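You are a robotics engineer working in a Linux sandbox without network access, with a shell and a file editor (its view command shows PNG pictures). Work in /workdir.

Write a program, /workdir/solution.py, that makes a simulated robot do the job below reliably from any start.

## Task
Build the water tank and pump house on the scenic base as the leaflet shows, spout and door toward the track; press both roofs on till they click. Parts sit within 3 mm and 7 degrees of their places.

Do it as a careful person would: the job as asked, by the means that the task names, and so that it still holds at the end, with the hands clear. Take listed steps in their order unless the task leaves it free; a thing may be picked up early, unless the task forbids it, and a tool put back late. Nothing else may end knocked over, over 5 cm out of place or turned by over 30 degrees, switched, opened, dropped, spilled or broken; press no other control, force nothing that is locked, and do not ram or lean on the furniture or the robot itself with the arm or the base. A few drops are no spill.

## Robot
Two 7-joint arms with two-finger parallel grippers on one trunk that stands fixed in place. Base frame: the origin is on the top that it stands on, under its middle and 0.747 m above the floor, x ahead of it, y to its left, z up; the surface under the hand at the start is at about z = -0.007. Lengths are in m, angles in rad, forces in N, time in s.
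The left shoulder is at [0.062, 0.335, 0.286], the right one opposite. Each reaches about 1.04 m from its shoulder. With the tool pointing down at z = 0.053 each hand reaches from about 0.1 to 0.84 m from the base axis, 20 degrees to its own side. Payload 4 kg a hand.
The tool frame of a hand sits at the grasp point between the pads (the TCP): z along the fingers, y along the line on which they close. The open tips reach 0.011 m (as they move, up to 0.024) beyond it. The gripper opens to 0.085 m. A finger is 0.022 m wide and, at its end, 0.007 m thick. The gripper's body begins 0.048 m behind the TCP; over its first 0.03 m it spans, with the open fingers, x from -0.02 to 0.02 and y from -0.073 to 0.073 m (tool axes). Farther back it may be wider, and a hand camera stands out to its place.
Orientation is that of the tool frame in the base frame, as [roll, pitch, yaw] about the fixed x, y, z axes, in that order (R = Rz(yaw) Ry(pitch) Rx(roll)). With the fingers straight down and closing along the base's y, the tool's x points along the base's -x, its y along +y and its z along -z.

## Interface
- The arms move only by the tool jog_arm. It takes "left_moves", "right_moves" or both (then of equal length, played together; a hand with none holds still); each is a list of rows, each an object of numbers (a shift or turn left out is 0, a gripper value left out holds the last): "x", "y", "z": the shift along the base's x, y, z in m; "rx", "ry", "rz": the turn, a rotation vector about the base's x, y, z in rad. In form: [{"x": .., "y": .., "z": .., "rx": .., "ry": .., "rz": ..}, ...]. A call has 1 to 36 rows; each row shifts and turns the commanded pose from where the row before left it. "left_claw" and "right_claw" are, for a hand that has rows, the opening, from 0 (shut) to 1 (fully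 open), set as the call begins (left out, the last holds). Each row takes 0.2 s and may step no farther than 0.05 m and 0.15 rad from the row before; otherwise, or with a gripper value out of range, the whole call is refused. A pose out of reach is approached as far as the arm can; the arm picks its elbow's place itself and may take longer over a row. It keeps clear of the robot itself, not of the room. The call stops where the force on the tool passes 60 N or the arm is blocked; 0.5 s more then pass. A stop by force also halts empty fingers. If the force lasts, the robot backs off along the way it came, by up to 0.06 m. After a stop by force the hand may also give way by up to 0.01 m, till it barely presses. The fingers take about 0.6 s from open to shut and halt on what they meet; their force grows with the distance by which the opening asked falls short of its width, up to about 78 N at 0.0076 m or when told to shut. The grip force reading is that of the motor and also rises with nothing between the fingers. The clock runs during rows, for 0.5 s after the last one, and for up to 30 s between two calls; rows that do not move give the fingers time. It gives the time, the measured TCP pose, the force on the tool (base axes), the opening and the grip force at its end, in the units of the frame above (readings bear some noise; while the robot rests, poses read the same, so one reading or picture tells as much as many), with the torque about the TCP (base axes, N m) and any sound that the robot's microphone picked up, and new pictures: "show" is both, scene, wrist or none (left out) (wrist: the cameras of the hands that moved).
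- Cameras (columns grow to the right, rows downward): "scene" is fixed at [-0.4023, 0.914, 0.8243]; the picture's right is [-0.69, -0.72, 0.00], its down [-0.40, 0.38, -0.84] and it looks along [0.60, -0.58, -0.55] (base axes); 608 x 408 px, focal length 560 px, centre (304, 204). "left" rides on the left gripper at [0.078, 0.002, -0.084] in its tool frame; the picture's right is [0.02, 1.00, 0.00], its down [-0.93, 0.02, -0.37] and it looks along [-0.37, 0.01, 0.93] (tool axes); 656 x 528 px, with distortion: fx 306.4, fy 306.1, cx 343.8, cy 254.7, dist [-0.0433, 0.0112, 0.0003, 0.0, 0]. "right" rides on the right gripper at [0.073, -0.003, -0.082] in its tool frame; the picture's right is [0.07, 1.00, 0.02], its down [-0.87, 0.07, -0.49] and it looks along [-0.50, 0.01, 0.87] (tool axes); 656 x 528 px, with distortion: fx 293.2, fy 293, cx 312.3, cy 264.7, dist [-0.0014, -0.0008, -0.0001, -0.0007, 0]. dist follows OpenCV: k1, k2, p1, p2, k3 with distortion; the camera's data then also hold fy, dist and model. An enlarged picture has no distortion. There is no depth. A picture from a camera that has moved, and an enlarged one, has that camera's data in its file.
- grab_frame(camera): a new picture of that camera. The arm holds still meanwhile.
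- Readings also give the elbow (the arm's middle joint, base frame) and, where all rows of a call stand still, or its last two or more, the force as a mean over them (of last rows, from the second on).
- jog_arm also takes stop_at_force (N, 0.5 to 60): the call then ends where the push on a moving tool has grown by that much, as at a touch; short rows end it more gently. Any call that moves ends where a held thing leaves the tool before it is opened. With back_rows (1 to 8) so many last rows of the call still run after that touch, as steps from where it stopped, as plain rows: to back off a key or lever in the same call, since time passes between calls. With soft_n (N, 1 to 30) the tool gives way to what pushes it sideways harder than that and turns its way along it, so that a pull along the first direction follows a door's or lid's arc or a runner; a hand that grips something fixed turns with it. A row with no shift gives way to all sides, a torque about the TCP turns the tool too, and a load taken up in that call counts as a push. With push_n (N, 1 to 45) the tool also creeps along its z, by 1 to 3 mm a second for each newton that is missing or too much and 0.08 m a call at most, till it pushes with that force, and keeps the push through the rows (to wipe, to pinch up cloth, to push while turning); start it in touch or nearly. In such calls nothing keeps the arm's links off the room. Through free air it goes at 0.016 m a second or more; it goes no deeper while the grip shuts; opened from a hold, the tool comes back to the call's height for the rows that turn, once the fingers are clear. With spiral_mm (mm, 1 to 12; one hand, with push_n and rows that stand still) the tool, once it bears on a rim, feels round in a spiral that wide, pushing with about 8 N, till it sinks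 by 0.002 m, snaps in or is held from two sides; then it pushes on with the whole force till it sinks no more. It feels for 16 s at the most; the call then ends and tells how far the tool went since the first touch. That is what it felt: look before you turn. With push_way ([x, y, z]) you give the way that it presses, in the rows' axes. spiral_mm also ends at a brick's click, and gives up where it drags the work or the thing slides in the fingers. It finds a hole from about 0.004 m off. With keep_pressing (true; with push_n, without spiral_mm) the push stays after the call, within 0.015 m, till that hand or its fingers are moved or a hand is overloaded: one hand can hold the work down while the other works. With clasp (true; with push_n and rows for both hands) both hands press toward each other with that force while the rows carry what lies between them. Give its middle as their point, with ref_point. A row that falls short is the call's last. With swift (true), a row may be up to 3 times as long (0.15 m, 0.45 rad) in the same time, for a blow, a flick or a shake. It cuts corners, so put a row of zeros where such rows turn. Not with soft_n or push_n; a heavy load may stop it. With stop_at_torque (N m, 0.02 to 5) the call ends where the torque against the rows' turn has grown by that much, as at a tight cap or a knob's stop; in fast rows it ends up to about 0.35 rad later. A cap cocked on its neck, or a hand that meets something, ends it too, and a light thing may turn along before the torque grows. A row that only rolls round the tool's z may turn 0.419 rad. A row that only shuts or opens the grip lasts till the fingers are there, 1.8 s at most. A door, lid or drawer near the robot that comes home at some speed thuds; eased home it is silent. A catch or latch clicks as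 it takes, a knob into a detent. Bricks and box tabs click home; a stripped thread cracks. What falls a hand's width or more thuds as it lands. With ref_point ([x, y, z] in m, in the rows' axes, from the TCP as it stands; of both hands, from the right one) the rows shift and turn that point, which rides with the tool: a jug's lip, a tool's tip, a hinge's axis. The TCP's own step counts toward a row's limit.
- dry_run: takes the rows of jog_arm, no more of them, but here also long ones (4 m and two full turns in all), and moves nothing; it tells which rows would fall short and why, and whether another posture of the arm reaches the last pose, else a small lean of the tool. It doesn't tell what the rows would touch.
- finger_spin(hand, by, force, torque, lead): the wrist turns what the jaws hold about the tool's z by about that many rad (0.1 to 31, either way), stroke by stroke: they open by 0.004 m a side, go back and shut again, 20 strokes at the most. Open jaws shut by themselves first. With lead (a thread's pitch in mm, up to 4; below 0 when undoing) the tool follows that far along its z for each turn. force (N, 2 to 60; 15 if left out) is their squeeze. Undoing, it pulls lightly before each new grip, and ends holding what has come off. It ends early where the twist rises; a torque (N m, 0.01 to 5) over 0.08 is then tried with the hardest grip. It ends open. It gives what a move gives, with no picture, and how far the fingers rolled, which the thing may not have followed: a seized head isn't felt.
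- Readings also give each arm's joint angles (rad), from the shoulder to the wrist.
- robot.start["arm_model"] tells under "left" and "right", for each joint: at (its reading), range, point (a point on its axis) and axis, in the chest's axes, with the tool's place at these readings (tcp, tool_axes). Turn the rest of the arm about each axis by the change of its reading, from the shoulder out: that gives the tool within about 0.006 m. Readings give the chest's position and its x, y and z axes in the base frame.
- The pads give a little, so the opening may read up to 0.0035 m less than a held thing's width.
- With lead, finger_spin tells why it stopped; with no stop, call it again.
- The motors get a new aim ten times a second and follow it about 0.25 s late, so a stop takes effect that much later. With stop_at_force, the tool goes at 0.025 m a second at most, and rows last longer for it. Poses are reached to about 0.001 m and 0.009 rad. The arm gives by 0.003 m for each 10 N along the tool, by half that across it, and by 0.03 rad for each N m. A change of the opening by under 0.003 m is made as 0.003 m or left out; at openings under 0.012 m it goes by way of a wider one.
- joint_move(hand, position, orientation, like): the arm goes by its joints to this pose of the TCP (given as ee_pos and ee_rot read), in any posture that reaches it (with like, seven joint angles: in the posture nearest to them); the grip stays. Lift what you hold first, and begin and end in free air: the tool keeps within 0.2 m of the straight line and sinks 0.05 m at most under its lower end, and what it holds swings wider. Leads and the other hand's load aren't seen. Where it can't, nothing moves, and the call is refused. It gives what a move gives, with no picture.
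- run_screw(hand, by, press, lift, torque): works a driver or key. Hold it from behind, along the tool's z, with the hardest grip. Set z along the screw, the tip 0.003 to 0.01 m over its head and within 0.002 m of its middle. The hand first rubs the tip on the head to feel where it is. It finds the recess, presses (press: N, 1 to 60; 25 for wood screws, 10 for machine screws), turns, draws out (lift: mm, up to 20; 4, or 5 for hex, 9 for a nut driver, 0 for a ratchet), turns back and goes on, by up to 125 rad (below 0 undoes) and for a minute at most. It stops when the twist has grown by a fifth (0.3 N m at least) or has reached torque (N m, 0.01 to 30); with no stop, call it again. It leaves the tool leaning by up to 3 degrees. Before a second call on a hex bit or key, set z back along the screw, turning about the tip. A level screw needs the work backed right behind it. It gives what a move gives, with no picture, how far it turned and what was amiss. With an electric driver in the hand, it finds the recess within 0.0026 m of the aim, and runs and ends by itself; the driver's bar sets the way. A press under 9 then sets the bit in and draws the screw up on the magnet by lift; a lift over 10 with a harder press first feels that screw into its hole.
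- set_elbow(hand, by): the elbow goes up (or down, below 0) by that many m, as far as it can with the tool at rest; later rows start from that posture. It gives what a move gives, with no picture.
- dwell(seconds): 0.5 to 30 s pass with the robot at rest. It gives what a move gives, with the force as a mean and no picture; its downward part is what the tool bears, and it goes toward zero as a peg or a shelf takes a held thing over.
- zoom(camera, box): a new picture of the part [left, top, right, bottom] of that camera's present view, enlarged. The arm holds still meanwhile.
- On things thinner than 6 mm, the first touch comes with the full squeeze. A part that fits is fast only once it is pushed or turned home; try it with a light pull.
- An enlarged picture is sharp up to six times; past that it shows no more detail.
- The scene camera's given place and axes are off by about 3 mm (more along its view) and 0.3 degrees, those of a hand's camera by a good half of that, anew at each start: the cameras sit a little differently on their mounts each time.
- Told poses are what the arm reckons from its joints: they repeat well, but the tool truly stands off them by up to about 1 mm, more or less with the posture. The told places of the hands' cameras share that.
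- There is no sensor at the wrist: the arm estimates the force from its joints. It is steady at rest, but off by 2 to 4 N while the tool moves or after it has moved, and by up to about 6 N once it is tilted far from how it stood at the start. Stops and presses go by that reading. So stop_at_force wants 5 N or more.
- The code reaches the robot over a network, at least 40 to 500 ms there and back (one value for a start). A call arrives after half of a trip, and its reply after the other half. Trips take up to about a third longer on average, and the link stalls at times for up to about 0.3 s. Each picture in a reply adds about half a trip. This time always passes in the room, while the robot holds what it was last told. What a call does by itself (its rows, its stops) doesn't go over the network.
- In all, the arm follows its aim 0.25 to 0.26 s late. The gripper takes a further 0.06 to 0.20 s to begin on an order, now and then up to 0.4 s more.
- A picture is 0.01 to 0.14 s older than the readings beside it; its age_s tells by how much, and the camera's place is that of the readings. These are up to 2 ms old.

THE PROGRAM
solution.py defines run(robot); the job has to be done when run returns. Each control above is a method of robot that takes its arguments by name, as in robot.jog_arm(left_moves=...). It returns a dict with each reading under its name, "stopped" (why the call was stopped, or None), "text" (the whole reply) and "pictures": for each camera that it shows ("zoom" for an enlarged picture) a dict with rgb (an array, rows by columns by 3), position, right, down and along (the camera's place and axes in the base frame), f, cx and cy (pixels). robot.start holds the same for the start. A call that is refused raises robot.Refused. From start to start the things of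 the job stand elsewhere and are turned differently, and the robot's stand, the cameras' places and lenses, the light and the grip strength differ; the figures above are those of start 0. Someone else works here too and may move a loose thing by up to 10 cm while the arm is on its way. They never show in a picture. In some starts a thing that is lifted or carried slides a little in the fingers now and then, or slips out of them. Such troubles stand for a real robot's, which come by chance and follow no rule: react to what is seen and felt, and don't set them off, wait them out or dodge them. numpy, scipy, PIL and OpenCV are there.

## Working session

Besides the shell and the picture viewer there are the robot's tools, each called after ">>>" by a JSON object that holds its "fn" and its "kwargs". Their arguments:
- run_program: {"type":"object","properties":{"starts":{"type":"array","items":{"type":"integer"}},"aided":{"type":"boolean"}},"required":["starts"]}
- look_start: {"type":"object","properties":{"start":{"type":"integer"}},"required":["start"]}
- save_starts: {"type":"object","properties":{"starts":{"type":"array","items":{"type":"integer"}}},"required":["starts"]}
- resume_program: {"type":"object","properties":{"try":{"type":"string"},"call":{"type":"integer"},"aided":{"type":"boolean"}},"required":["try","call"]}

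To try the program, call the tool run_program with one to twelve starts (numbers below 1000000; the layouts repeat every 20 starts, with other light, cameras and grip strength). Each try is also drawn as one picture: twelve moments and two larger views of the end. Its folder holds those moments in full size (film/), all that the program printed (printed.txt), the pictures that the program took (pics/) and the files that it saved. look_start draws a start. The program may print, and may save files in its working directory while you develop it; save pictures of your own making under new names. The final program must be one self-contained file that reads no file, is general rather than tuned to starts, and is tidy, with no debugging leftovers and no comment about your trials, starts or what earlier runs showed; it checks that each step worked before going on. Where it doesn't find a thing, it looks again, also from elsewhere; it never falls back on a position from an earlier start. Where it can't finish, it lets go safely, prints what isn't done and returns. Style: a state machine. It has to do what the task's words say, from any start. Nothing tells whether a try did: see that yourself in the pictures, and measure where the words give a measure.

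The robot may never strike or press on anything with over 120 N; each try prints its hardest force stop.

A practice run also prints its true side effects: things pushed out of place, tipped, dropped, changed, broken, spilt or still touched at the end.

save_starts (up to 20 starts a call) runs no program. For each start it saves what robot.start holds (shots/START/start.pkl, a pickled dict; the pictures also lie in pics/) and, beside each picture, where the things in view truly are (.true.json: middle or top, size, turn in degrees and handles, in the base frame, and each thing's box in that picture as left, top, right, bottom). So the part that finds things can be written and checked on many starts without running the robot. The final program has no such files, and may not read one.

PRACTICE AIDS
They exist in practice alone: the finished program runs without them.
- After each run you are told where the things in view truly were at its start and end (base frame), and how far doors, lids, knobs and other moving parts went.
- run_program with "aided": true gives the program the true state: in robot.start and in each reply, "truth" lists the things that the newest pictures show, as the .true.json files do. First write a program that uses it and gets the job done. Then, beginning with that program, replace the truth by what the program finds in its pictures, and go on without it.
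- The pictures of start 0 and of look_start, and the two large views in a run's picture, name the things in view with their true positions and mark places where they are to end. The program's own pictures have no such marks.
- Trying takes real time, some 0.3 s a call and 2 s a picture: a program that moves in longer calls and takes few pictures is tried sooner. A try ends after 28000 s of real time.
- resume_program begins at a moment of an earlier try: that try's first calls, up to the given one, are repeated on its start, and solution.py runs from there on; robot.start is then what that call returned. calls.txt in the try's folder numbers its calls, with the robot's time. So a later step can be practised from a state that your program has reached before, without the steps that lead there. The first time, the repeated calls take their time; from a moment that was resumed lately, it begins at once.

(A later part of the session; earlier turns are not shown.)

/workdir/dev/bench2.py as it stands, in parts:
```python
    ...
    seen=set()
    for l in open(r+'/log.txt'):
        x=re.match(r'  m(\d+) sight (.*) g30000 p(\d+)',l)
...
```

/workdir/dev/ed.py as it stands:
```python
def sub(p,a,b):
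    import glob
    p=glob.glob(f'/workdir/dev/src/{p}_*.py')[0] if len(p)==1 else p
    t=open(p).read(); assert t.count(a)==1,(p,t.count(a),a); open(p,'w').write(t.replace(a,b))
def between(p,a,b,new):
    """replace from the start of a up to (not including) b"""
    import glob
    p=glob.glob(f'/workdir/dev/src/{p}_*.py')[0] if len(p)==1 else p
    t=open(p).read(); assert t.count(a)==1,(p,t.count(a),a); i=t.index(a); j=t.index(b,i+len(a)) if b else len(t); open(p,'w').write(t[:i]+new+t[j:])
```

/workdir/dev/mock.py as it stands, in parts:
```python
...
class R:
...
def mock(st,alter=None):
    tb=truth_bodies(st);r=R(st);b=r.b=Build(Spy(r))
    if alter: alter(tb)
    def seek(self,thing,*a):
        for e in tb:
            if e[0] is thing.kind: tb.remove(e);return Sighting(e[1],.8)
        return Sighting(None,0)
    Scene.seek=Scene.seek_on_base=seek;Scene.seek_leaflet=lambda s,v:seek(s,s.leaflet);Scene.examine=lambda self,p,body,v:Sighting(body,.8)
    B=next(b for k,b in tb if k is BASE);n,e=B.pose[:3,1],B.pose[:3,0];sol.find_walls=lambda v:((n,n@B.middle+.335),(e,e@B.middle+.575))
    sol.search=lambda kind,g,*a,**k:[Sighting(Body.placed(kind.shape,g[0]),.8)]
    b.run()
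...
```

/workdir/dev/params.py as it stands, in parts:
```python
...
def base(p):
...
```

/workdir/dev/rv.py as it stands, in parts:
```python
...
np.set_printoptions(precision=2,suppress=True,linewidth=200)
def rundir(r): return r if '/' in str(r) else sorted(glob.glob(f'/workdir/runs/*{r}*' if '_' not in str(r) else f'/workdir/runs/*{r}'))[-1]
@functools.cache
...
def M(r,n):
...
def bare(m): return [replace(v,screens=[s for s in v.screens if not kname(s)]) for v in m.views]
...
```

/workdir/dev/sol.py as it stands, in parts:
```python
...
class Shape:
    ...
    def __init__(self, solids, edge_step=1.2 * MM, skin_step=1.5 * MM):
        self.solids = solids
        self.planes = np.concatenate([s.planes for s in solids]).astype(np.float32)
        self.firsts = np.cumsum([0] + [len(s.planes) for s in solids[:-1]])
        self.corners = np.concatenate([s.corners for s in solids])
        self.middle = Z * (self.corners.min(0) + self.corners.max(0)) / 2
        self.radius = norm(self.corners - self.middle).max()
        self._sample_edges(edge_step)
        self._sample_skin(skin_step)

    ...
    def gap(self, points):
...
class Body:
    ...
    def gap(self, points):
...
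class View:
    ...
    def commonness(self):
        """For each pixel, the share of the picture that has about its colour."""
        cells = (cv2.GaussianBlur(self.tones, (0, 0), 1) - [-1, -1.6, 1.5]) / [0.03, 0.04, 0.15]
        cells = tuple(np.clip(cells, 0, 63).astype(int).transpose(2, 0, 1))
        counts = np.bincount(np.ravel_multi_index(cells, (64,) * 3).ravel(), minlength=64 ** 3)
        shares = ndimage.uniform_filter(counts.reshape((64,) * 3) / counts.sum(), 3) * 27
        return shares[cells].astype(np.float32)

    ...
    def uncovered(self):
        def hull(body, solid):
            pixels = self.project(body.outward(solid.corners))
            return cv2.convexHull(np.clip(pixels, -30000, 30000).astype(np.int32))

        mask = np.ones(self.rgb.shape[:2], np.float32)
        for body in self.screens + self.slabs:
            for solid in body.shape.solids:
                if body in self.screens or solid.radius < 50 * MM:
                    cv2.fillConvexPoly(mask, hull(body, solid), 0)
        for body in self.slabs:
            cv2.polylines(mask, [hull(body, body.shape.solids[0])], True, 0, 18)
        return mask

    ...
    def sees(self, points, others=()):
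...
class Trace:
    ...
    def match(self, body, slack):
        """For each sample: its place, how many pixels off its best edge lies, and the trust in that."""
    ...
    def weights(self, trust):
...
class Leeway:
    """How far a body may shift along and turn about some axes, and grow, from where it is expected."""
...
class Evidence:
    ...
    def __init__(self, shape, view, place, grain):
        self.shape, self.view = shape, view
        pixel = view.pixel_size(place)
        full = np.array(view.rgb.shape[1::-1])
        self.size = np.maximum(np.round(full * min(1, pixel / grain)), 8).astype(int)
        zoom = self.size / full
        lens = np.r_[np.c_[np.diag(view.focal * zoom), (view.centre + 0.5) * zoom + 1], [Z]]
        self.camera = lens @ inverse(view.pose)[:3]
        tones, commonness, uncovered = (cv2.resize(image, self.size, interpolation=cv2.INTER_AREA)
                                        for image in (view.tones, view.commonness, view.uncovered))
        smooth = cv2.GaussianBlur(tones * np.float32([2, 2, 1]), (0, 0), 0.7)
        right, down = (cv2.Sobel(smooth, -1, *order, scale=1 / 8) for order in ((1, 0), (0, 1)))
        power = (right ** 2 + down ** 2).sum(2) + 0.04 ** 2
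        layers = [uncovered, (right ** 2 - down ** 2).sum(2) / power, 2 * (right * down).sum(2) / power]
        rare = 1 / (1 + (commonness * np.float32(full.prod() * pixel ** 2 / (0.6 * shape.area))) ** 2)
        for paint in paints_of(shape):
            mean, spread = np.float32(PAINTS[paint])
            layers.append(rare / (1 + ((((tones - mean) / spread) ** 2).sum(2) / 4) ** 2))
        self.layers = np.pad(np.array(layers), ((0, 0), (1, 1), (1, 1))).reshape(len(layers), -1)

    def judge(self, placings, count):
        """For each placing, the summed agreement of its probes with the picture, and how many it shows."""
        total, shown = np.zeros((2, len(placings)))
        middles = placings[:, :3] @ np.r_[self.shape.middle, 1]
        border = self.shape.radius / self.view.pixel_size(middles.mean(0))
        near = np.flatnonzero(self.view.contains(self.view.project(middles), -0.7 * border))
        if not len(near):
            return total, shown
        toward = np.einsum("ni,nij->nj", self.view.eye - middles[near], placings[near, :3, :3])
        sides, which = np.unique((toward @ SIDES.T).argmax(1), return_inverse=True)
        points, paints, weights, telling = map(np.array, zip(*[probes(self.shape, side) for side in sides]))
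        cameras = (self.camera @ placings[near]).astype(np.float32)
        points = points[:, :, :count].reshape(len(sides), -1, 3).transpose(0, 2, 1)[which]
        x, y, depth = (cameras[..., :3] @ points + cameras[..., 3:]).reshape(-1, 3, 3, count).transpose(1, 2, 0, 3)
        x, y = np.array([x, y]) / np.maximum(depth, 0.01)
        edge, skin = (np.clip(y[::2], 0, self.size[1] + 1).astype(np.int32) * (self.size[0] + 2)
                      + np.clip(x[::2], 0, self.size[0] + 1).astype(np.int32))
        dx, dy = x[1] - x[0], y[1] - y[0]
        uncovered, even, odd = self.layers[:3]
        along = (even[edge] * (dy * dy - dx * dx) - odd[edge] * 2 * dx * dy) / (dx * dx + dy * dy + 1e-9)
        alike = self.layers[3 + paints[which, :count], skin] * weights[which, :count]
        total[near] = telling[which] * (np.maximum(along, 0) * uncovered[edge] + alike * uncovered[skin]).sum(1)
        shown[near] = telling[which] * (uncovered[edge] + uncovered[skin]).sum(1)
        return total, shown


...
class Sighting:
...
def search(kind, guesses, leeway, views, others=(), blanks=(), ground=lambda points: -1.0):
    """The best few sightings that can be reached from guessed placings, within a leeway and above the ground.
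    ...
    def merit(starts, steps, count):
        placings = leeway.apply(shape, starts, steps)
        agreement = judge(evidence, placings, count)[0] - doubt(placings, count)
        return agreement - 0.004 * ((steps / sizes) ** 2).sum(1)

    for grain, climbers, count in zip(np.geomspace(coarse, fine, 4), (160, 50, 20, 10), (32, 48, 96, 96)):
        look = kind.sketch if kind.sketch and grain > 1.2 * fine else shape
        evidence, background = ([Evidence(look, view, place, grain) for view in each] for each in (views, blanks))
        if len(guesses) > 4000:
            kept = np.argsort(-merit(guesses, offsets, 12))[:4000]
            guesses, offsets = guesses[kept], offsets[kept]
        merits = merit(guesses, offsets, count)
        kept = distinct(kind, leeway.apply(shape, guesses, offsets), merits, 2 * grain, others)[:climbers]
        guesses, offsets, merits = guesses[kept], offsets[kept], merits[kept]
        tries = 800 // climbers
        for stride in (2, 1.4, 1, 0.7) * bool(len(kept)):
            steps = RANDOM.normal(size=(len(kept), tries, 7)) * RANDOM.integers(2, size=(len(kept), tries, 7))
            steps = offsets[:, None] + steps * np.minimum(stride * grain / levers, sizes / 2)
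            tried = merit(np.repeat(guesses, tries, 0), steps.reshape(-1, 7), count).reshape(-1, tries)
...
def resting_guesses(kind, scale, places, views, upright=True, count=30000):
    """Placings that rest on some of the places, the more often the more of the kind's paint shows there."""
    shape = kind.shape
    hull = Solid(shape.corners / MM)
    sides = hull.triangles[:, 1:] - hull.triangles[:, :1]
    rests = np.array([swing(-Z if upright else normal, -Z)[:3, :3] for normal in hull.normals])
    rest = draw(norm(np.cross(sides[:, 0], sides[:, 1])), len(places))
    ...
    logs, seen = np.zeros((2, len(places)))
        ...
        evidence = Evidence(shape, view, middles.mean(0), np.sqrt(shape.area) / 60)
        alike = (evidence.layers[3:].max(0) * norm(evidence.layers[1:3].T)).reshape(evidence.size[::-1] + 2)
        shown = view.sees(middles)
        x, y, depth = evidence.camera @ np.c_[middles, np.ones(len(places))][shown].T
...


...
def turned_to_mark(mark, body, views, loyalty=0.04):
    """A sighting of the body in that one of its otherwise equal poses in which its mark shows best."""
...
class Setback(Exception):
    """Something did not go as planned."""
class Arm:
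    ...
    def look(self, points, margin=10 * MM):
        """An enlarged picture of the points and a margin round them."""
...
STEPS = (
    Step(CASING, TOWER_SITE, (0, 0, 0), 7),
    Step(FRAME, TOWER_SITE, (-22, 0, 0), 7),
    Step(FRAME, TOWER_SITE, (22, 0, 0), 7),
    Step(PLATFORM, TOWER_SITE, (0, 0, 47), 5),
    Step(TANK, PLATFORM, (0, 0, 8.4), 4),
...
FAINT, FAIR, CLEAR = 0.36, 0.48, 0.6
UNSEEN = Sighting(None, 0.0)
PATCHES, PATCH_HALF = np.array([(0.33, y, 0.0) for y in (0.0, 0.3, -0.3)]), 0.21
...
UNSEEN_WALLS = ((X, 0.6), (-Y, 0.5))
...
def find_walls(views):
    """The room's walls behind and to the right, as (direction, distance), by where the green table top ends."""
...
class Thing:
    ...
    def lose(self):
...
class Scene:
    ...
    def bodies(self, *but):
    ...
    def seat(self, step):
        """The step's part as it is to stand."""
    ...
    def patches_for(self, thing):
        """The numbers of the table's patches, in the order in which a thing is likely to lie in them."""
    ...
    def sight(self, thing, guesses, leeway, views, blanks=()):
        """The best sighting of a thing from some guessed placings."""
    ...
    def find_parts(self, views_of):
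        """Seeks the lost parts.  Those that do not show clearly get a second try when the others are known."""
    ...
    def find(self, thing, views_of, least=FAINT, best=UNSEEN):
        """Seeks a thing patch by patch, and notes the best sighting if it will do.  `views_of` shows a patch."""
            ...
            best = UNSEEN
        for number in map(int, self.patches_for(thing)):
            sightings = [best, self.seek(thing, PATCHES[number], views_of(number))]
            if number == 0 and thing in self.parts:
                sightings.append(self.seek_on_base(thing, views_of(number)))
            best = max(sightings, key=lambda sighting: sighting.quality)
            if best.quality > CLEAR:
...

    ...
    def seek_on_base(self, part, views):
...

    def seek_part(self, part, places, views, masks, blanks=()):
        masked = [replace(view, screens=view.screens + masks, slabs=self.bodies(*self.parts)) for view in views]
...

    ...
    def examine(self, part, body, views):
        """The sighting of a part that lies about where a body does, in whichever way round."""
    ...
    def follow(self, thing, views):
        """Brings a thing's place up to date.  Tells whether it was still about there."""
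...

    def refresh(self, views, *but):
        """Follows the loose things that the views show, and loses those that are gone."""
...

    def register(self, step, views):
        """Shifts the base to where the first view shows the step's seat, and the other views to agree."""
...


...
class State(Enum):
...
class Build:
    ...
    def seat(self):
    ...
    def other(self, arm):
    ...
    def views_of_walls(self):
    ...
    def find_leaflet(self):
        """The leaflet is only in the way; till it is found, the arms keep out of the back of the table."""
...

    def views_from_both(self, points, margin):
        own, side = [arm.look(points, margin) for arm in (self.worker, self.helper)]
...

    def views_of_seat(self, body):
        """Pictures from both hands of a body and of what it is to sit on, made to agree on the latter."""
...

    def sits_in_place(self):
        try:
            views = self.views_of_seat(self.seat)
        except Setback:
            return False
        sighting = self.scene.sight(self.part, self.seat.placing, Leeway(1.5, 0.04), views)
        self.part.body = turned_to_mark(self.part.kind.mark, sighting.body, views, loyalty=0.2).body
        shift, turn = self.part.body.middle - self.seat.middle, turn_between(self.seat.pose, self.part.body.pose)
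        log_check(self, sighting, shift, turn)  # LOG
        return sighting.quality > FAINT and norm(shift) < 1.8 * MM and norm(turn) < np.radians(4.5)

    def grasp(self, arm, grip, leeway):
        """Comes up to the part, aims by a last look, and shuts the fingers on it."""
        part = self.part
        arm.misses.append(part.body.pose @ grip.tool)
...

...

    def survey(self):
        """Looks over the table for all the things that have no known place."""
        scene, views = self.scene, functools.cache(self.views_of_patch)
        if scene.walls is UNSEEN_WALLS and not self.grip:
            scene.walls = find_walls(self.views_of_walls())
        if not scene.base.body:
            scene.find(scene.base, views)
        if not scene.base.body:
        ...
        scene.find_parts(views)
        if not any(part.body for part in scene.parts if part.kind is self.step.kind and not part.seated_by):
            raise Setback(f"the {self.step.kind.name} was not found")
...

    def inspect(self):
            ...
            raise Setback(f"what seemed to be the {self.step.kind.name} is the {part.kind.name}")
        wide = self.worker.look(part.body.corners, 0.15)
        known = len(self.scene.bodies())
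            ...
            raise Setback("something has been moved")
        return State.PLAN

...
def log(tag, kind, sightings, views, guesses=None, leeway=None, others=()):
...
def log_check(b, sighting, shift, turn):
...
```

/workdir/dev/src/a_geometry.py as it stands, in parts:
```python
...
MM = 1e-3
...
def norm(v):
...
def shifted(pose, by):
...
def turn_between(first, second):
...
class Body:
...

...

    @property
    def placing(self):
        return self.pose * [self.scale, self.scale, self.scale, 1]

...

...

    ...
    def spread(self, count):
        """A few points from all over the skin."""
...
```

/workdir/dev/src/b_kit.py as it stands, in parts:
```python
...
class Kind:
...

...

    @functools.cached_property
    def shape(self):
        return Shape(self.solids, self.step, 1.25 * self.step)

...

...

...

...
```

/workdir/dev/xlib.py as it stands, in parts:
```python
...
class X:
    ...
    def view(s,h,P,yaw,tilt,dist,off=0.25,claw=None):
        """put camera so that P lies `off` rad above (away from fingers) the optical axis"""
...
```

```bash
cd /workdir/dev; sed -n '/    def gaps(self/,/^class Body/p' src/a_geometry.py | head -30; cat > /tmp/e.py <<'E'
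from ed import *
sub('c','''    @functools.cached_property
    def tones(self):''','''    @property
    def tones(self):''')
sub('c','return shares[cells].astype(np.float32)','return shares.astype(np.float16)[cells]')
sub('c','''        cells = (cv2.GaussianBlur(self.tones, (0, 0), 1) - [-1, -1.6, 1.5]) / [0.03, 0.04, 0.15]
        cells = tuple(np.clip(cells, 0, 63).astype(int).transpose(2, 0, 1))
        counts = np.bincount(np.ravel_multi_index(cells, (64,) * 3).ravel(), minlength=64 ** 3)
''','''        cells = (cv2.GaussianBlur(self.tones, (0, 0), 1) - np.float32([-1, -1.6, 1.5])) / np.float32([0.03, 0.04, 0.15])
        cells = np.clip(cells, 0, 63).astype(np.int32) @ np.int32([64 ** 2, 64, 1])
        counts = np.bincount(cells.ravel(), minlength=64 ** 3)
''')
sub('c','return shares.astype(np.float16)[cells]','return shares.astype(np.float16).ravel()[cells]')
sub('c','mask = np.ones(self.rgb.shape[:2], np.float32)','mask = np.ones(self.rgb.shape[:2], np.uint8)')
sub('d','cv2.resize(image, self.size, interpolation=cv2.INTER_AREA)','cv2.resize(np.float32(image), self.size, interpolation=cv2.INTER_AREA)')
sub('d','''        self.layers = np.pad(np.array(layers), ((0, 0), (1, 1), (1, 1))).reshape(len(layers), -1)
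''','''        self.percents = np.array([np.pad(np.int8(np.rint(100 * layer)), 1).ravel() for layer in layers])

    def read(self, layer, cells=slice(None)):
        """Layer 0 is what lies uncovered, 1 and 2 hold the edge directions, and the rest the paints."""
        return self.percents[layer, cells] * np.float32(0.01)
''')
between('d','''        uncovered, even, odd = self.layers[:3]''','''        return total, shown


def judge''','''        along = (self.read(1, edge) * (dy * dy - dx * dx) - self.read(2, edge) * 2 * dx * dy) / (dx**2 + dy**2 + 1e-9)
        alike = self.read(3 + paints[which, :count], skin) * weights[which, :count]
        on_edge, on_skin = self.read(0, edge), self.read(0, skin)
        total[near] = telling[which] * (np.maximum(along, 0) * on_edge + alike * on_skin).sum(1)
        shown[near] = telling[which] * (on_edge + on_skin).sum(1)
''')
sub('d','''        alike = (evidence.layers[3:].max(0) * norm(evidence.layers[1:3].T)).reshape(evidence.size[::-1] + 2)
''','''        layers = evidence.read(slice(None))
        alike = (layers[3:].max(0) * norm(layers[1:3].T)).reshape(evidence.size[::-1] + 2)
''')
sub('f','''        for number in map(int, self.patches_for(thing)):
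            sightings = [best, self.seek(thing, PATCHES[number], views_of(number))]
            if number == 0 and thing in self.parts:
                sightings.append(self.seek_on_base(thing, views_of(number)))
''','''        for number in map(int, self.patches_for(thing)):
            sightings = [best, self.seek(thing, PATCHES[number], views_of(number))]
            if number == 0 and thing in self.parts:
                sightings += [self.seek_on_base(thing, views_of(0)), self.seek_at_seat(thing, views_of(0))]
''')
sub('f','''    def seek_part(self, part, places''','''    def seek_at_seat(self, part, views):
        """A part that fell just over its seat may have stayed on the parts under it."""
        step = STEPS[sum(bool(other.seated_by) for other in self.parts)]
        if part.kind is not step.kind or part.last_seen is None:
            return UNSEEN
        guesses = [shifted(self.seat(step).placing, up * MM * Z) for up in np.linspace(0, step.depth + 4, 4)]
        rough = self.sight(part, guesses, Leeway((8, 8, 3), (0.15, 0.15, 0.3)), views)
        return self.examine(part, rough.body, views) if rough.quality > FAIR else UNSEEN

    def seek_part(self, part, places''')
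between('h','''    def sits_in_place(self):''','''    def grasp(self''','''    def sits_in_place(self):
        """Whether the part shows in its seat.  It cannot sit too low, and a roof that clicked is home."""
        try:
            views = self.views_of_seat(self.seat)
        except Setback:
            return False
        sighting = self.scene.sight(self.part, self.seat.placing, Leeway(1.5, 0.04), views)
        self.part.body = turned_to_mark(self.part.kind.mark, sighting.body, views, loyalty=0.2).body
        shift, turn = self.part.body.middle - self.seat.middle, turn_between(self.seat.pose, self.part.body.pose)
        log_check(self, sighting, shift, turn)  # LOG
        miss = norm(np.maximum(shift, (-1, -1, 0)))
        return sighting.quality > FAINT and miss < (3 if self.step.clicks else 2) * MM and norm(turn) < np.radians(5)

''')
between('h','''    def survey(self):''','''        if not any(part.body for part in scene.parts''','''    def survey(self):
        """Looks for the room's walls, and for all the things that have no known place."""
        scene = self.scene
        if scene.walls is UNSEEN_WALLS and not self.grip:
            scene.walls = find_walls(self.views_of_walls())
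        self.find_lost_things()
''')
sub('h','''    def views_from_both(self''','''    def find_lost_things(self):
        scene, views = self.scene, functools.cache(self.views_of_patch)
        if not scene.base.body and scene.find(scene.base, views).quality <= FAINT:
            raise Setback("the base was not found")
        if not scene.leaflet.body:
            self.find_leaflet()
        for board in scene.boards:
            if not board.body:
                scene.find(board, views)
        scene.find_parts(views)

    def views_from_both(self''')
between('h','''        wide = self.worker.look(part.body.corners, 0.15)''','''        return State.PLAN''','''        if not self.scene.refresh([*close, self.worker.look(part.body.corners, 0.15)], part):
            self.find_lost_things()
''')
between('f','''    def refresh(self, views, *but):''','''    def register(self''','''    def refresh(self, views, part):
        """Follows the loose things round a part, and loses those that are gone.  Tells whether all were there."""
        around = [thing for thing in self.things if thing.body and not thing.seated_by
                  and thing not in (self.leaflet, part)
                  and norm(thing.body.middle - part.body.middle) < 0.12 + thing.body.radius]
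        for thing in around:
            points, others = thing.body.spread(30), self.bodies(thing)
            showing = [view for view in views if view.sees(points, others).mean() > 0.7]
            if showing and not self.follow(thing, showing):
                thing.lose()
        return all(thing.body for thing in around)

''')
sub('mock.py','Scene.seek=Scene.seek_on_base=seek','Scene.seek=Scene.seek_on_base=Scene.seek_at_seat=seek')
E
./py /tmp/e.py; python build.py limit=6000; cat > /tmp/t.py <<'E'
from rv import *
import resource,tracemalloc,re
mb=lambda:resource.getrusage(0).ru_maxrss//1024
r='015_start112';L=open(rundir(r)+'/log.txt').read()
first={}
for n,p in re.findall(r'  m(\d+) sight .* g30000 p(\d+)',L): first.setdefault(p,n)
ns=list(first.values())[:3];print(ns,mb())
V=[bare(M(r,n)) for n in ns];print(mb());S=Scene();t=time.time()
def lg(tag,kind,s,*a,**k): print(kind.name[:9],'%.2f'%(s[0].quality if s else 0),mb(),end='; ')
sol.log=lg
for th in (S.base,*S.boards): S.find(th,V.__getitem__)
S.find_parts(V.__getitem__);print(time.time()-t)
p=S.parts[3];p.lose();S.seek_on_base(p,V[0])
E
./py /tmp/t.py | tr ';' '\n' | awk '{if($NF!=l)printf "%s;",$0; l=$NF}'
```

```text
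    def gaps(self, points):
        """How far each point lies outside each solid (a lower bound; negative inside)."""
        heights = self.planes[:, :3] @ points.astype(np.float32).T + self.planes[:, 3:]
        return np.stack([block.max(0) for block in np.split(heights, self.firsts[1:])], 1)

    def gap(self, points):
        return self.gaps(points).min(1)

    def hides(self, eye, points):
        """Which points cannot be seen from the eye because the shape is in the way."""
        hidden = np.zeros(len(points), bool)
        sights = unit(points - eye)
        for solid in self.solids:
            toward = solid.middle - eye
            maybe = np.flatnonzero((toward @ toward - (sights @ toward) ** 2 < solid.radius ** 2) & ~hidden)
            if not len(maybe):
                continue
            normal, offset = solid.planes[:, :3], solid.planes[:, 3:] + 0.02 * MM
            at_point = normal @ (points[maybe] - 0.15 * MM * sights[maybe]).T + offset
            at_eye = normal @ eye[:, None] + offset
            crossing = at_point / (at_point - at_eye + 1e-15)
            enter, leave = np.where(at_point > 0, crossing, 0).max(0), np.where(at_eye > 0, crossing, 1).min(0)
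            hidden[maybe] = (enter < leave) & ~((at_point > 0) & (at_eye > 0)).any(0)
        return hidden


@dataclass(eq=False)
class Body:
2232 lines
['3', '5', '6'] 92;201;scenic ba 0.74 230; tank part 0.70 273; house par 0.62 287; water tan 0.90 376; gabled ro 0.77 385; timber fr 0.71 441; door wall 0.76 443; two-windo 0.68 460; ladder 0.78 461; end wall 0.65 467; 119.91970181465149;round roo 0.33 467; ;
```

```bash
cd /workdir/dev; cat > /tmp/e.py <<'E'
from ed import *
sub('d','''            kept = np.argsort(-merit(guesses, offsets, 12))[:4000]
''','''            merits = [merit(guesses[k:k + 4000], offsets[k:k + 4000], 12) for k in range(0, len(guesses), 4000)]
            kept = np.argsort(-np.concatenate(merits))[:4000]
''')
between('a','''        heights = self.planes[:, :3] @ points.astype(np.float32).T''','''    def gap(self''','''        points = np.r_[points.T, [np.ones(len(points))]].astype(np.float32)
        return np.array([(planes @ points).max(0) for planes in self.planes]).T

''')
sub('a','''        self.planes = np.concatenate([s.planes for s in solids]).astype(np.float32)
        self.firsts = np.cumsum([0] + [len(s.planes) for s in solids[:-1]])
''','''        self.planes = [s.planes.astype(np.float32) for s in solids]
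''')
E
./py /tmp/e.py; python build.py limit=6000; head -24 sol.py; ./py /tmp/t.py | tr ';' '\n' | awk '{if($NF!=l)printf "%s;",$0; l=$NF}' & /usr/bin/env time -v ./py poses.py 6 1000 2>&1 | grep -E "HAND|Maximum" || ./py poses.py 6 1000; wait
```

```text
2232 lines
"""Builds the water stop kit: the water tank and the pump house on the scenic base.

Every part has a solid model.  The hand cameras find the parts by colour and outline and fit the
models to their edges.  A planner picks a grip that is clear at both ends of the way, and each part
is measured in the fingers against the base before it goes into its seat.  `Build` at the end of the
file is the state machine that leads through the leaflet's steps.
"""
import functools
import itertools
from dataclasses import dataclass, field, replace
from enum import Enum, auto

import cv2
import numpy as np
from scipy import ndimage
from scipy.spatial import ConvexHull
from scipy.spatial.distance import cdist
from scipy.spatial.transform import Rotation

MM = 1e-3
X, Y, Z = np.eye(3)


# ---------------------------------------------------------------------------------------------
6 timber frame [-1. -0.  0.] base 10 [29. -2.]  | r c10.4 w52+12 z26 o3 t90 HANDOVER 40s
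['3', '5', '6'] 88;136;scenic ba 0.74 200; tank part 0.70 204; house par 0.61 214; water tan 0.89 291; water tan 0.89 294; gabled ro 0.78 302; gabled ro 0.76 303; two-windo 0.68 309; end wall 0.74 310; chimney 0.68 315; 140.7591907978058;round roo 0.34 347; ;
```

```bash
cd /workdir/dev
./py mock.py 3 | tail -c 100
```

```text
3 24s 16 OK []
```

>>> {"fn": "run_program", "kwargs": {"starts": [112,108,103,114,105,107,109], "aided": true}}

```text
start 112: the program ran to its end; ended at 1577 s after 666 calls; force stops 0; side effects: none; picture: runs/016_start112/film.png
truly, at the start (base frame, m): scenic base middle [0.332, -0.063, 0.02], turned -105.0 degrees; red pipe casing middle [0.378, 0.373, 0.018], turned -77.0 degrees; timber frame middle [0.358, 0.331, 0.024], turned 75.0 degrees; timber frame middle [0.345, 0.283, 0.024], turned 75.0 degrees; tank platform middle [0.446, 0.282, 0.005], turned 14.0 degrees; water tank middle [0.401, 0.125, 0.022], turned -68.0 degrees; white model ladder middle [0.316, 0.171, 0.048], turned -105.0 degrees; end wall middle [0.209, -0.335, 0.016], turned -112.0 degrees; round green roof middle [0.423, 0.193, 0.013], turned -179.0 degrees; grey gabled roof middle [0.311, -0.273, 0.011], turned -14.0 degrees; water stop leaflet middle [0.533, -0.083, 0.125], turned -103.0 degrees; water tank parts board middle [0.379, 0.235, 0.0], turned -105.0 degrees; pump house parts board middle [0.242, -0.322, 0.003], turned -110.0 degrees
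truly, at the end (base frame, m): scenic base middle [0.332, -0.064, 0.02], turned -105.0 degrees; red pipe casing middle [0.361, -0.008, 0.038], turned -105.0 degrees; timber frame middle [0.356, -0.029, 0.038], turned -105.0 degrees; timber frame middle [0.367, 0.013, 0.038], turned 75.0 degrees; tank platform middle [0.362, -0.009, 0.065], turned -105.0 degrees; water tank middle [0.353, -0.007, 0.091], turned -105.0 degrees; white model ladder middle [0.351, -0.044, 0.062], turned -105.0 degrees; door wall middle [0.315, -0.133, 0.03], turned 75.0 degrees; two-window wall middle [0.351, -0.143, 0.03], turned 75.0 degrees; end wall middle [0.34, -0.114, 0.03], turned 165.0 degrees; end wall middle [0.327, -0.162, 0.03], turned 165.0 degrees; brick chimney middle [0.333, -0.138, 0.076], turned -105.0 degrees; round green roof middle [0.362, -0.01, 0.124], turned 135.0 degrees; grey gabled roof middle [0.333, -0.138, 0.056], turned 75.0 degrees; pump house parts board middle [0.242, -0.321, 0.003], turned -110.0 degrees; water tank parts board middle [0.379, 0.235, 0.0], turned -105.0 degrees
viewpoint: there is no clear way
take: the tank platform is no longer where it was
The water tank and the pump house are built.
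real 1988 s, cpu 278 s, 190 pictures, 321 MB

start 108: the program ran to its end; ended at 1131 s after 582 calls; force stops 0; side effects: none; picture: runs/016_start108/film.png
truly, at the start (base frame, m): scenic base middle [0.35, 0.032, 0.025], turned -87.0 degrees; red pipe casing middle [0.216, 0.331, 0.028], turned 36.0 degrees; timber frame middle [0.253, 0.414, 0.029], turned 93.0 degrees; timber frame middle [0.238, 0.376, 0.029], turned 94.0 degrees; tank platform middle [0.331, 0.41, 0.009], turned 165.0 degrees; water tank middle [0.339, 0.32, 0.027], turned -64.0 degrees; white model ladder middle [0.263, 0.249, 0.052], turned -87.0 degrees; door wall middle [0.295, -0.222, 0.02], turned 156.0 degrees; two-window wall middle [0.349, -0.217, 0.02], turned 90.0 degrees; end wall middle [0.301, -0.304, 0.02], turned -127.0 degrees; end wall middle [0.313, -0.318, 0.02], turned 48.0 degrees; brick chimney middle [0.366, -0.311, 0.014], turned -21.0 degrees; round green roof middle [0.35, 0.254, 0.018], turned 97.0 degrees; grey gabled roof middle [0.401, -0.233, 0.016], turned -47.0 degrees; water stop leaflet middle [0.566, 0.096, 0.129], turned -82.0 degrees; water tank parts board middle [0.303, 0.329, 0.004], turned -87.0 degrees
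truly, at the end (base frame, m): scenic base middle [0.35, 0.031, 0.025], turned -87.0 degrees; red pipe casing middle [0.361, 0.094, 0.042], turned -177.0 degrees; timber frame middle [0.362, 0.072, 0.042], turned -87.0 degrees; timber frame middle [0.359, 0.115, 0.042], turned -86.0 degrees; tank platform middle [0.361, 0.094, 0.069], turned 94.0 degrees; water tank middle [0.352, 0.093, 0.095], turned -86.0 degrees; white model ladder middle [0.363, 0.056, 0.066], turned -87.0 degrees; door wall middle [0.356, -0.041, 0.034], turned -87.0 degrees; two-window wall middle [0.392, -0.038, 0.034], turned 93.0 degrees; end wall middle [0.373, -0.015, 0.034], turned -177.0 degrees; end wall middle [0.376, -0.064, 0.034], turned 4.0 degrees; brick chimney middle [0.374, -0.04, 0.08], turned 3.0 degrees; round green roof middle [0.361, 0.094, 0.128], turned 69.0 degrees; grey gabled roof middle [0.374, -0.039, 0.06], turned 93.0 degrees; water tank parts board middle [0.303, 0.329, 0.004], turned -87.0 degrees; pump house parts board middle [0.347, -0.262, 0.008], turned -94.0 degrees
The water tank and the pump house are built.
real 1630 s, cpu 266 s, 176 pictures, 316 MB

start 103: the program ran to its end; ended at 1253 s after 586 calls; force stops 0; side effects: none; picture: runs/016_start103/film.png
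truly, at the start (base frame, m): scenic base middle [0.388, 0.025, 0.024], turned -78.0 degrees; red pipe casing middle [0.214, 0.413, 0.027], turned 17.0 degrees; timber frame middle [0.233, 0.39, 0.028], turned 103.0 degrees; timber frame middle [0.243, 0.34, 0.028], turned 102.0 degrees; tank platform middle [0.347, 0.444, 0.006], turned -157.0 degrees; water tank middle [0.364, 0.331, 0.026], turned 56.0 degrees; white model ladder middle [0.268, 0.226, 0.052], turned -78.0 degrees; door wall middle [0.4, -0.222, 0.019], turned -29.0 degrees; two-window wall middle [0.35, -0.224, 0.019], turned 171.0 degrees; end wall middle [0.378, -0.304, 0.019], turned 102.0 degrees; end wall middle [0.387, -0.339, 0.019], turned -125.0 degrees; brick chimney middle [0.477, -0.359, 0.013], turned -20.0 degrees; round green roof middle [0.362, 0.253, 0.017], turned 108.0 degrees; grey gabled roof middle [0.471, -0.204, 0.014], turned -152.0 degrees; water tank parts board middle [0.296, 0.312, 0.003], turned -78.0 degrees; water stop leaflet middle [0.602, 0.029, 0.128], turned -74.0 degrees
truly, at the end (base frame, m): scenic base middle [0.388, 0.025, 0.024], turned -78.0 degrees; red pipe casing middle [0.389, 0.089, 0.041], turned 12.0 degrees; timber frame middle [0.394, 0.068, 0.042], turned -78.0 degrees; timber frame middle [0.385, 0.111, 0.042], turned 102.0 degrees; tank platform middle [0.389, 0.089, 0.069], turned 102.0 degrees; water tank middle [0.38, 0.086, 0.095], turned -78.0 degrees; white model ladder middle [0.397, 0.052, 0.066], turned -78.0 degrees; door wall middle [0.405, -0.045, 0.033], turned 102.0 degrees; end wall middle [0.418, -0.017, 0.033], turned -168.0 degrees; end wall middle [0.428, -0.066, 0.033], turned -168.0 degrees; brick chimney middle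 [0.423, -0.042, 0.079], turned 13.0 degrees; round green roof middle [0.388, 0.088, 0.129], turned 81.0 degrees; grey gabled roof middle [0.423, -0.041, 0.06], turned -78.0 degrees; pump house parts board middle [0.413, -0.271, 0.006], turned -89.0 degrees; water tank parts board middle [0.295, 0.312, 0.003], turned -78.0 degrees
The water tank and the pump house are built.
real 1677 s, cpu 235 s, 176 pictures, 320 MB

start 114: the program ran to its end; ended at 1541 s after 800 calls; force stops 0; side effects: none; picture: runs/016_start114/film.png
truly, at the start (base frame, m): scenic base middle [0.37, 0.009, 0.017], turned -102.0 degrees; red pipe casing middle [0.283, 0.314, -0.001], turned 91.0 degrees; timber frame middle [0.38, 0.399, 0.02], turned 78.0 degrees; timber frame middle [0.37, 0.353, 0.02], turned 78.0 degrees; tank platform middle [0.49, 0.399, 0.0], turned 27.0 degrees; water tank middle [0.445, 0.214, 0.018], turned 62.0 degrees; white model ladder middle [0.347, 0.246, 0.043], turned -102.0 degrees; door wall middle [0.27, -0.231, 0.013], turned 126.0 degrees; two-window wall middle [0.223, -0.217, 0.013], turned 84.0 degrees; end wall middle [0.213, -0.269, 0.013], turned 116.0 degrees; brick chimney middle [0.228, -0.162, 0.007], turned -93.0 degrees; round green roof middle [0.435, 0.313, 0.01], turned -151.0 degrees; grey gabled roof middle [0.368, -0.277, 0.003], turned 166.0 degrees; water tank parts board middle [0.404, 0.309, -0.003], turned -102.0 degrees; water stop leaflet middle [0.601, 0.029, 0.123], turned -104.0 degrees; pump house parts board middle [0.258, -0.268, 0.001], turned -110.0 degrees
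truly, at the end (base frame, m): scenic base middle [0.37, 0.009, 0.017], turned -102.0 degrees; red pipe casing middle [0.395, 0.063, 0.033], turned -102.0 degrees; timber frame middle [0.391, 0.043, 0.033], turned -102.0 degrees; timber frame middle [0.399, 0.083, 0.033], turned 78.0 degrees; tank platform middle [0.394, 0.063, 0.059], turned -102.0 degrees; water tank middle [0.386, 0.065, 0.084], turned -102.0 degrees; white model ladder middle [0.388, 0.028, 0.056], turned -102.0 degrees; door wall middle [0.358, -0.057, 0.026], turned 78.0 degrees; end wall middle [0.369, -0.084, 0.026], turned -12.0 degrees; brick chimney middle [0.374, -0.061, 0.069], turned -12.0 degrees; round green roof middle [0.394, 0.063, 0.115], turned 173.0 degrees; grey gabled roof middle [0.374, -0.061, 0.05], turned -102.0 degrees; water tank parts board middle [0.404, 0.309, -0.003], turned -102.0 degrees; pump house parts board middle [0.258, -0.268, 0.001], turned -110.0 degrees
hand_over: stopped in row 1 (left hand): the held thing left the tool; the commanded pose is now the measured one
carry: stopped (right hand): the held thing left the tool; the commanded pose is now the measured one
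The water tank and the pump house are built.
real 2243 s, cpu 482 s, 260 pictures, 432 MB

start 105: the program ran to its end; ended at 1352 s after 674 calls; force stops 0; side effects: none; picture: runs/016_start105/film.png
truly, at the start (base frame, m): scenic base middle [0.31, 0.02, 0.019], turned -96.0 degrees; red pipe casing middle [0.245, 0.298, 0.023], turned -73.0 degrees; timber frame middle [0.292, 0.397, 0.023], turned 97.0 degrees; timber frame middle [0.28, 0.364, 0.023], turned 85.0 degrees; tank platform middle [0.403, 0.402, 0.003], turned -150.0 degrees; water tank middle [0.345, 0.336, 0.021], turned -84.0 degrees; white model ladder middle [0.271, 0.246, 0.048], turned -95.0 degrees; door wall middle [0.207, -0.208, 0.015], turned 78.0 degrees; two-window wall middle [0.269, -0.226, 0.015], turned 83.0 degrees; end wall middle [0.216, -0.293, 0.015], turned 168.0 degrees; end wall middle [0.206, -0.341, 0.015], turned 48.0 degrees; brick chimney middle [0.244, -0.169, 0.008], turned 13.0 degrees; round green roof middle [0.367, 0.252, 0.012], turned 170.0 degrees; grey gabled roof middle [0.342, -0.276, 0.01], turned 95.0 degrees; water stop leaflet middle [0.512, -0.061, 0.123], turned -96.0 degrees; water tank parts board middle [0.323, 0.322, -0.002], turned -95.0 degrees
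truly, at the end (base frame, m): scenic base middle [0.311, 0.02, 0.019], turned -96.0 degrees; red pipe casing middle [0.332, 0.081, 0.037], turned -6.0 degrees; timber frame middle [0.33, 0.059, 0.037], turned -96.0 degrees; timber frame middle [0.335, 0.103, 0.037], turned -96.0 degrees; tank platform middle [0.332, 0.081, 0.065], turned 84.0 degrees; water tank middle [0.323, 0.082, 0.091], turned -96.0 degrees; white model ladder middle [0.328, 0.042, 0.062], turned -96.0 degrees; two-window wall middle [0.342, -0.057, 0.029], turned -96.0 degrees; end wall middle [0.326, -0.03, 0.029], turned 174.0 degrees; end wall middle [0.321, -0.08, 0.029], turned 174.0 degrees; brick chimney middle [0.324, -0.055, 0.075], turned -6.0 degrees; round green roof middle [0.332, 0.081, 0.125], turned 126.0 degrees; grey gabled roof middle [0.323, -0.055, 0.056], turned 84.0 degrees; water tank parts board middle [0.322, 0.322, -0.002], turned -95.0 degrees; pump house parts board middle [0.259, -0.269, 0.002], turned -102.0 degrees; water stop leaflet middle [0.512, -0.061, 0.123], turned -96.0 degrees
take: stopped in row 2 (right hand): the held thing left the tool; the commanded pose is now the measured one
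carry: stopped (right hand): the held thing left the tool; the commanded pose is now the measured one
The water tank and the pump house are built.
real 1832 s, cpu 294 s, 212 pictures, 385 MB

start 107: the program ran to its end; ended at 1287 s after 600 calls; force stops 0; side effects: none; picture: runs/016_start107/film.png
truly, at the start (base frame, m): scenic base middle [0.375, 0.004, 0.023], turned -103.0 degrees; red pipe casing middle [0.364, 0.293, 0.027], turned -95.0 degrees; timber frame middle [0.389, 0.4, 0.027], turned 77.0 degrees; timber frame middle [0.36, 0.334, 0.027], turned 67.0 degrees; tank platform middle [0.458, 0.383, 0.007], turned 83.0 degrees; water tank middle [0.456, 0.298, 0.025], turned 51.0 degrees; white model ladder middle [0.351, 0.235, 0.052], turned -103.0 degrees; door wall middle [0.271, -0.193, 0.019], turned 77.0 degrees; two-window wall middle [0.316, -0.206, 0.019], turned 83.0 degrees; end wall middle [0.247, -0.28, 0.019], turned 161.0 degrees; end wall middle [0.224, -0.333, 0.019], turned 168.0 degrees; brick chimney middle [0.33, -0.277, 0.013], turned 19.0 degrees; round green roof middle [0.458, 0.171, 0.016], turned 164.0 degrees; grey gabled roof middle [0.401, -0.188, 0.014], turned 37.0 degrees; water stop leaflet middle [0.598, 0.049, 0.127], turned -100.0 degrees; water tank parts board middle [0.413, 0.303, 0.002], turned -103.0 degrees
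truly, at the end (base frame, m): scenic base middle [0.374, 0.003, 0.023], turned -103.0 degrees; red pipe casing middle [0.403, 0.06, 0.041], turned -13.0 degrees; timber frame middle [0.398, 0.039, 0.042], turned -103.0 degrees; timber frame middle [0.408, 0.082, 0.042], turned -103.0 degrees; tank platform middle [0.403, 0.06, 0.069], turned -103.0 degrees; water tank middle [0.395, 0.062, 0.096], turned -103.0 degrees; white model ladder middle [0.394, 0.023, 0.066], turned -103.0 degrees; door wall middle [0.359, -0.069, 0.033], turned 77.0 degrees; two-window wall middle [0.396, -0.077, 0.033], turned 77.0 degrees; end wall middle [0.383, -0.049, 0.033], turned -13.0 degrees; end wall middle [0.372, -0.097, 0.033], turned 167.0 degrees; brick chimney middle [0.377, -0.074, 0.08], turned -14.0 degrees; round green roof middle [0.404, 0.06, 0.13], turned 140.0 degrees; grey gabled roof middle [0.377, -0.073, 0.06], turned 76.0 degrees; water tank parts board middle [0.416, 0.302, 0.002], turned -103.0 degrees; pump house parts board middle [0.293, -0.261, 0.006], turned -109.0 degrees
carry: the two-window wall is not in the fingers as expected
The water tank and the pump house are built.
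real 1758 s, cpu 247 s, 180 pictures, 320 MB

start 109: the program ran to its end; ended at 1619 s after 719 calls; force stops 0; side effects: none; picture: runs/016_start109/film.png
truly, at the start (base frame, m): scenic base middle [0.327, 0.009, 0.021], turned -92.0 degrees; red pipe casing middle [0.201, 0.309, 0.018], turned -62.0 degrees; timber frame middle [0.26, 0.41, 0.024], turned 85.0 degrees; timber frame middle [0.261, 0.321, 0.024], turned 69.0 degrees; tank platform middle [0.349, 0.446, 0.003], turned -178.0 degrees; water tank middle [0.336, 0.293, 0.022], turned 103.0 degrees; white model ladder middle [0.26, 0.236, 0.048], turned -92.0 degrees; door wall middle [0.238, -0.223, 0.016], turned 41.0 degrees; two-window wall middle [0.275, -0.219, 0.016], turned 45.0 degrees; end wall middle [0.244, -0.298, 0.017], turned -43.0 degrees; end wall middle [0.257, -0.332, 0.017], turned -127.0 degrees; brick chimney middle [0.306, -0.24, 0.01], turned -100.0 degrees; round green roof middle [0.33, 0.219, 0.014], turned -31.0 degrees; grey gabled roof middle [0.333, -0.181, 0.012], turned -92.0 degrees; water tank parts board middle [0.305, 0.31, 0.001], turned -92.0 degrees; water stop leaflet middle [0.541, 0.093, 0.126], turned -95.0 degrees
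truly, at the end (base frame, m): scenic base middle [0.327, 0.009, 0.021], turned -92.0 degrees; red pipe casing middle [0.342, 0.069, 0.038], turned 88.0 degrees; timber frame middle [0.342, 0.047, 0.038], turned -91.0 degrees; timber frame middle [0.343, 0.089, 0.038], turned -91.0 degrees; tank platform middle [0.343, 0.068, 0.064], turned 89.0 degrees; water tank middle [0.335, 0.067, 0.089], turned -91.0 degrees; white model ladder middle [0.341, 0.032, 0.061], turned -92.0 degrees; door wall middle [0.326, -0.061, 0.03], turned -91.0 degrees; end wall middle [0.344, -0.085, 0.03], turned -2.0 degrees; brick chimney middle [0.344, -0.061, 0.074], turned -92.0 degrees; round green roof middle [0.343, 0.067, 0.121], turned -46.0 degrees; grey gabled roof middle [0.344, -0.061, 0.055], turned -92.0 degrees; water tank parts board middle [0.305, 0.31, 0.001], turned -92.0 degrees; pump house parts board middle [0.301, -0.265, 0.004], turned -86.0 degrees; water stop leaflet middle [0.541, 0.093, 0.126], turned -95.0 degrees
plan: there is no room to grip the end wall
plan: there is no room to grip the end wall
plan: there is no room to grip the end wall
plan: there is no room to grip the end wall
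The water tank and the pump house are built.
real 2107 s, cpu 357 s, 214 pictures, 345 MB
```

```bash
cd /workdir/runs
cat > ../dev/odd.py <<'E'
"""odd.py GLOB: oddities in logs"""
import sys,glob,re
for r in sorted(glob.glob('/workdir/runs/'+sys.argv[1])):
    out=[];st=''
    for l in open(r+'/log.txt'):
        if l[0].isupper() and l[:3]!='SUM': st=l.split()[0]
        if l[:3]=='SUM':
            c=[float(x) for x in re.findall(r' [lr] c([\d.]+)',l)];q=re.search(r'check q(\S+) \[(.*)\] (\S+)',l)
            if 'spiral' in l or max(c,default=0)>7 or float(q[1])<.55 or float(q[3])>2.5 or max(abs(float(x)) for x in q[2].split())>1.2 or l.count('press')>3: out.append(re.sub(r' \| (walls|miss)[^|]*(?= \|)','',l[4:-1]))
        x=re.match(r'  (m\d+) (sight|register) (.*) g\d+ p\S+ q=(\S+)',l)
        if x and st not in('SURVEY','INSPECT') and float(x[4])<.47: out.append(f'{st} {x[1]} {x[3]} {x[4]}')
        if 'leant' in l or 'REFUSED' in l: out.append(l.strip()[:170])
    print(r[14:],*out,sep='\n   ')
E
python ../dev/odd.py '016_*'; grep -n "end wall" 016_start109/log.txt | sed -n '/PLAN/,$p' | head -30 | cut -c1-150
```

```text
016_start103
   timber frame | l c3.3 w5+12 z40 o24 t15 | short 4.7 | spiral -0.7 | check q0.76 [ 0.2  0.2 -0.1] 0.3
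016_start105
   timber frame | l c1.6 w52+12 z38 o2 t15 | short 5.1 | spiral -0.3 | check q0.71 [-0.3 -0.1  0.1] 0.4
   end wall | r c8.3 w4+12 z31 o6 t30 | short -0.2 | check q0.75 [0.1 0.1 0. ] 0.6
016_start107
   round roof | l c0.1 w14+12 z20 o0 t0 | short 0.9 | press 15.0 0.8 | press 25.0 -0.7 | press 35.0 -2.6 | check q0.67 [ 1.3  0.  -0.6] 1.1
   CARRY m151 two-window wall 0.32
   end wall | r c5.5 w4+12 z24 o2 t15 | short 36.0 | spiral 0.5 | check q0.75 [0.4 0.  0.1] 0.4
016_start108
   ladder | l c1.1 w13+12 z85 o5 t0 | short 5.2 | spiral 0.1 | check q0.70 [-0.2 -0.1  0.3] 0.8
   end wall | r c9.1 w4+5 z26 o0 t0 | short 34.6 | spiral 0.1 | check q0.73 [-0.5 -0.2 -0. ] 0.4
016_start109
   round roof | l c0.1 w14+12 z19 o0 t0 | short 0.9 | press 15.0 0.8 | press 25.0 0.6 | press 35.0 -1.2 | check q0.64 [ 0.9 -0.2 -1. ] 2.6
   ALIGN m172 house footings 0.45
   ALIGN m175 house footings 0.45
   end wall | r c6.7 w4+12 z24 o2 t15 ASIDE | r c14.7 w32+12 z6 o3 t90 HANDOVER | short -0.0 | check q0.77 [ 0.1 -0.3  0.1] 0.1
016_start112
   timber frame | l c0.2 w52+12 z38 o0 t0 | short 4.7 | spiral 0.0 | check q0.71 [ 0.4 -0.   0.1] 0.2
   TAKE m79 tank platform 0.16
   end wall | r c7.6 w4+12 z25 o4 t30 ASIDE | r c1.7 w4+12 z24 o0 t0 | short -0.5 | check q0.69 [0.6 0.4 0.1] 1.2
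   end wall | r c7.6 w4+12 z25 o4 t30 ASIDE | r c12.7 w32+12 z6 o3 t90 HANDOVER | short -0.2 | check q0.72 [ 0.2 -0.2 -0. ] 0.5
016_start114
   REFUSED joint_move it found no way there; nothing moved
   two-window wall | r c1.9 w4+12 z24 o2 t15 | r c10.3 w4+12 z4 o3 t90 HANDOVER | short 0.1 | check q0.81 [ 0.1 -0.2 -0.2] 0.2
   end wall | l c7.1 w4+12 z24 o0 t0 | short 0.4 | check q0.75 [ 0.2 -0.2  0. ] 1.2
   end wall | r c7.6 w4+12 z25 o4 t30 ASIDE | r c3.1 w4+12 z24 o0 t0 | short 0.3 | check q0.77 [-0.4  0.1 -0. ] 0.8
   chimney | l c0.0 w13+12 z11 o0 t0 | short 3.8 | spiral -0.1 | check q0.75 [-0. -0.  0.] 0.4
520:PLAN call 444 t=967 real=1373 end wall
522:TAKE call 444 t=967 real=1387 end wall
524:  m164 sight end wall g1 p138+1 q=0.70 0.69 0.68 0.62 moved [-1.2  1.8  0.3] [ 0.1  0.  -0.3] err [-0.8  0.5 -2. ] yaw -0.2 tilt 1/0
530:SET_DOWN call 453 t=998 real=1405 end wall
537:CHOOSE call 459 t=1012 real=1420 end wall
538:INSPECT call 459 t=1012 real=1420 end wall
542:  m165 sight end wall g36 p139+2 q=0.77 0.76 0.70  err [-1.1 -0.9 -3.4] yaw -0.5 tilt 0/0
543:  identify end wall [('e', 0.79), ('e', 0.78), ('e', 0.72)]
546:PLAN call 467 t=1021 real=1431 end wall
548:TAKE call 467 t=1021 real=1431 end wall
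550:  m168 sight end wall g1 p142+1 q=0.75 0.75 0.74 moved [1.  0.1 0.3] [ 0.1  0.5 -0. ] err [-0.1 -0.8 -3.2] yaw -0.5 tilt 0/0
556:CARRY call 476 t=1043 real=1445 end wall
560:  m170 sight end wall g1 p143+2 q=0.70 0.66 moved [ 0.8 -0.3  2.4] [0.1 1.4 0. ] err [-0.5 -0.5 -0.2] yaw -0.5 tilt 1/1
561:ALIGN call 482 t=1054 real=1463 end wall
565:  m173 sight end wall g1 p145+2 q=0.64 0.59 0.54 moved [ 1.  -0.3  0.6] [-0.1 -0.6 -0.1] err [ 0.2 -1.1  1.2] yaw -0.6 tilt 1/1
570:  m176 sight end wall g1 p147+2 q=0.60 0.60 0.51 0.48 moved [-0.3 -0.1 -0.1] [ 0.3 -0.3  0.2] err [ 0.4 -1.2  1. ] yaw 0.2 tilt 1/0
573:INSERT call 491 t=1071 real=1481 end wall
576:RELEASE call 492 t=1078 real=1489 end wall
579:CHECK call 494 t=1082 real=1493 end wall
583:  m179 sight end wall g1 p149+2 q=0.55 0.53 0.50 0.48 moved [0.4 0.3 0.1] [ 0.6  0.4 -0.3] err [ 0.8 -0.6  0.8] yaw 0.4 tilt 1/0
585:SUM end wall | r c6.7 w4+12 z24 o2 t15 ASIDE | r c2.4 w4+12 z24 o0 t0 | miss 2.5 | miss 1.2 | short -0.3 | check q0.55 [0.4 0.3 0.1] 0.8
586:CHOOSE call 498 t=1083 real=1497 end wall
587:INSPECT call 498 t=1083 real=1497 end wall
593:  m180 sight end wall g36 p151+2 q=0.76  err [-0.7 -1.2 -0.4] yaw -0.1 tilt 0/0
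594:  identify end wall [('e', 0.77), ('e', 0.62)]
597:PLAN call 508 t=1102 real=1515 end wall
599:TAKE call 508 t=1102 real=1530 end wall
601:  m183 sight end wall g1 p154+1 q=0.77 0.77 0.76 0.76 moved [0.6 1.5 0.2] [ 0.1  0.1 -0.5] err [-0.1  0.2 -0.1] yaw -0.6 tilt 0/0
607:SET_DOWN call 517 t=1133 real=1548 end wall
612:CHOOSE call 521 t=1144 real=1559 end wall
```

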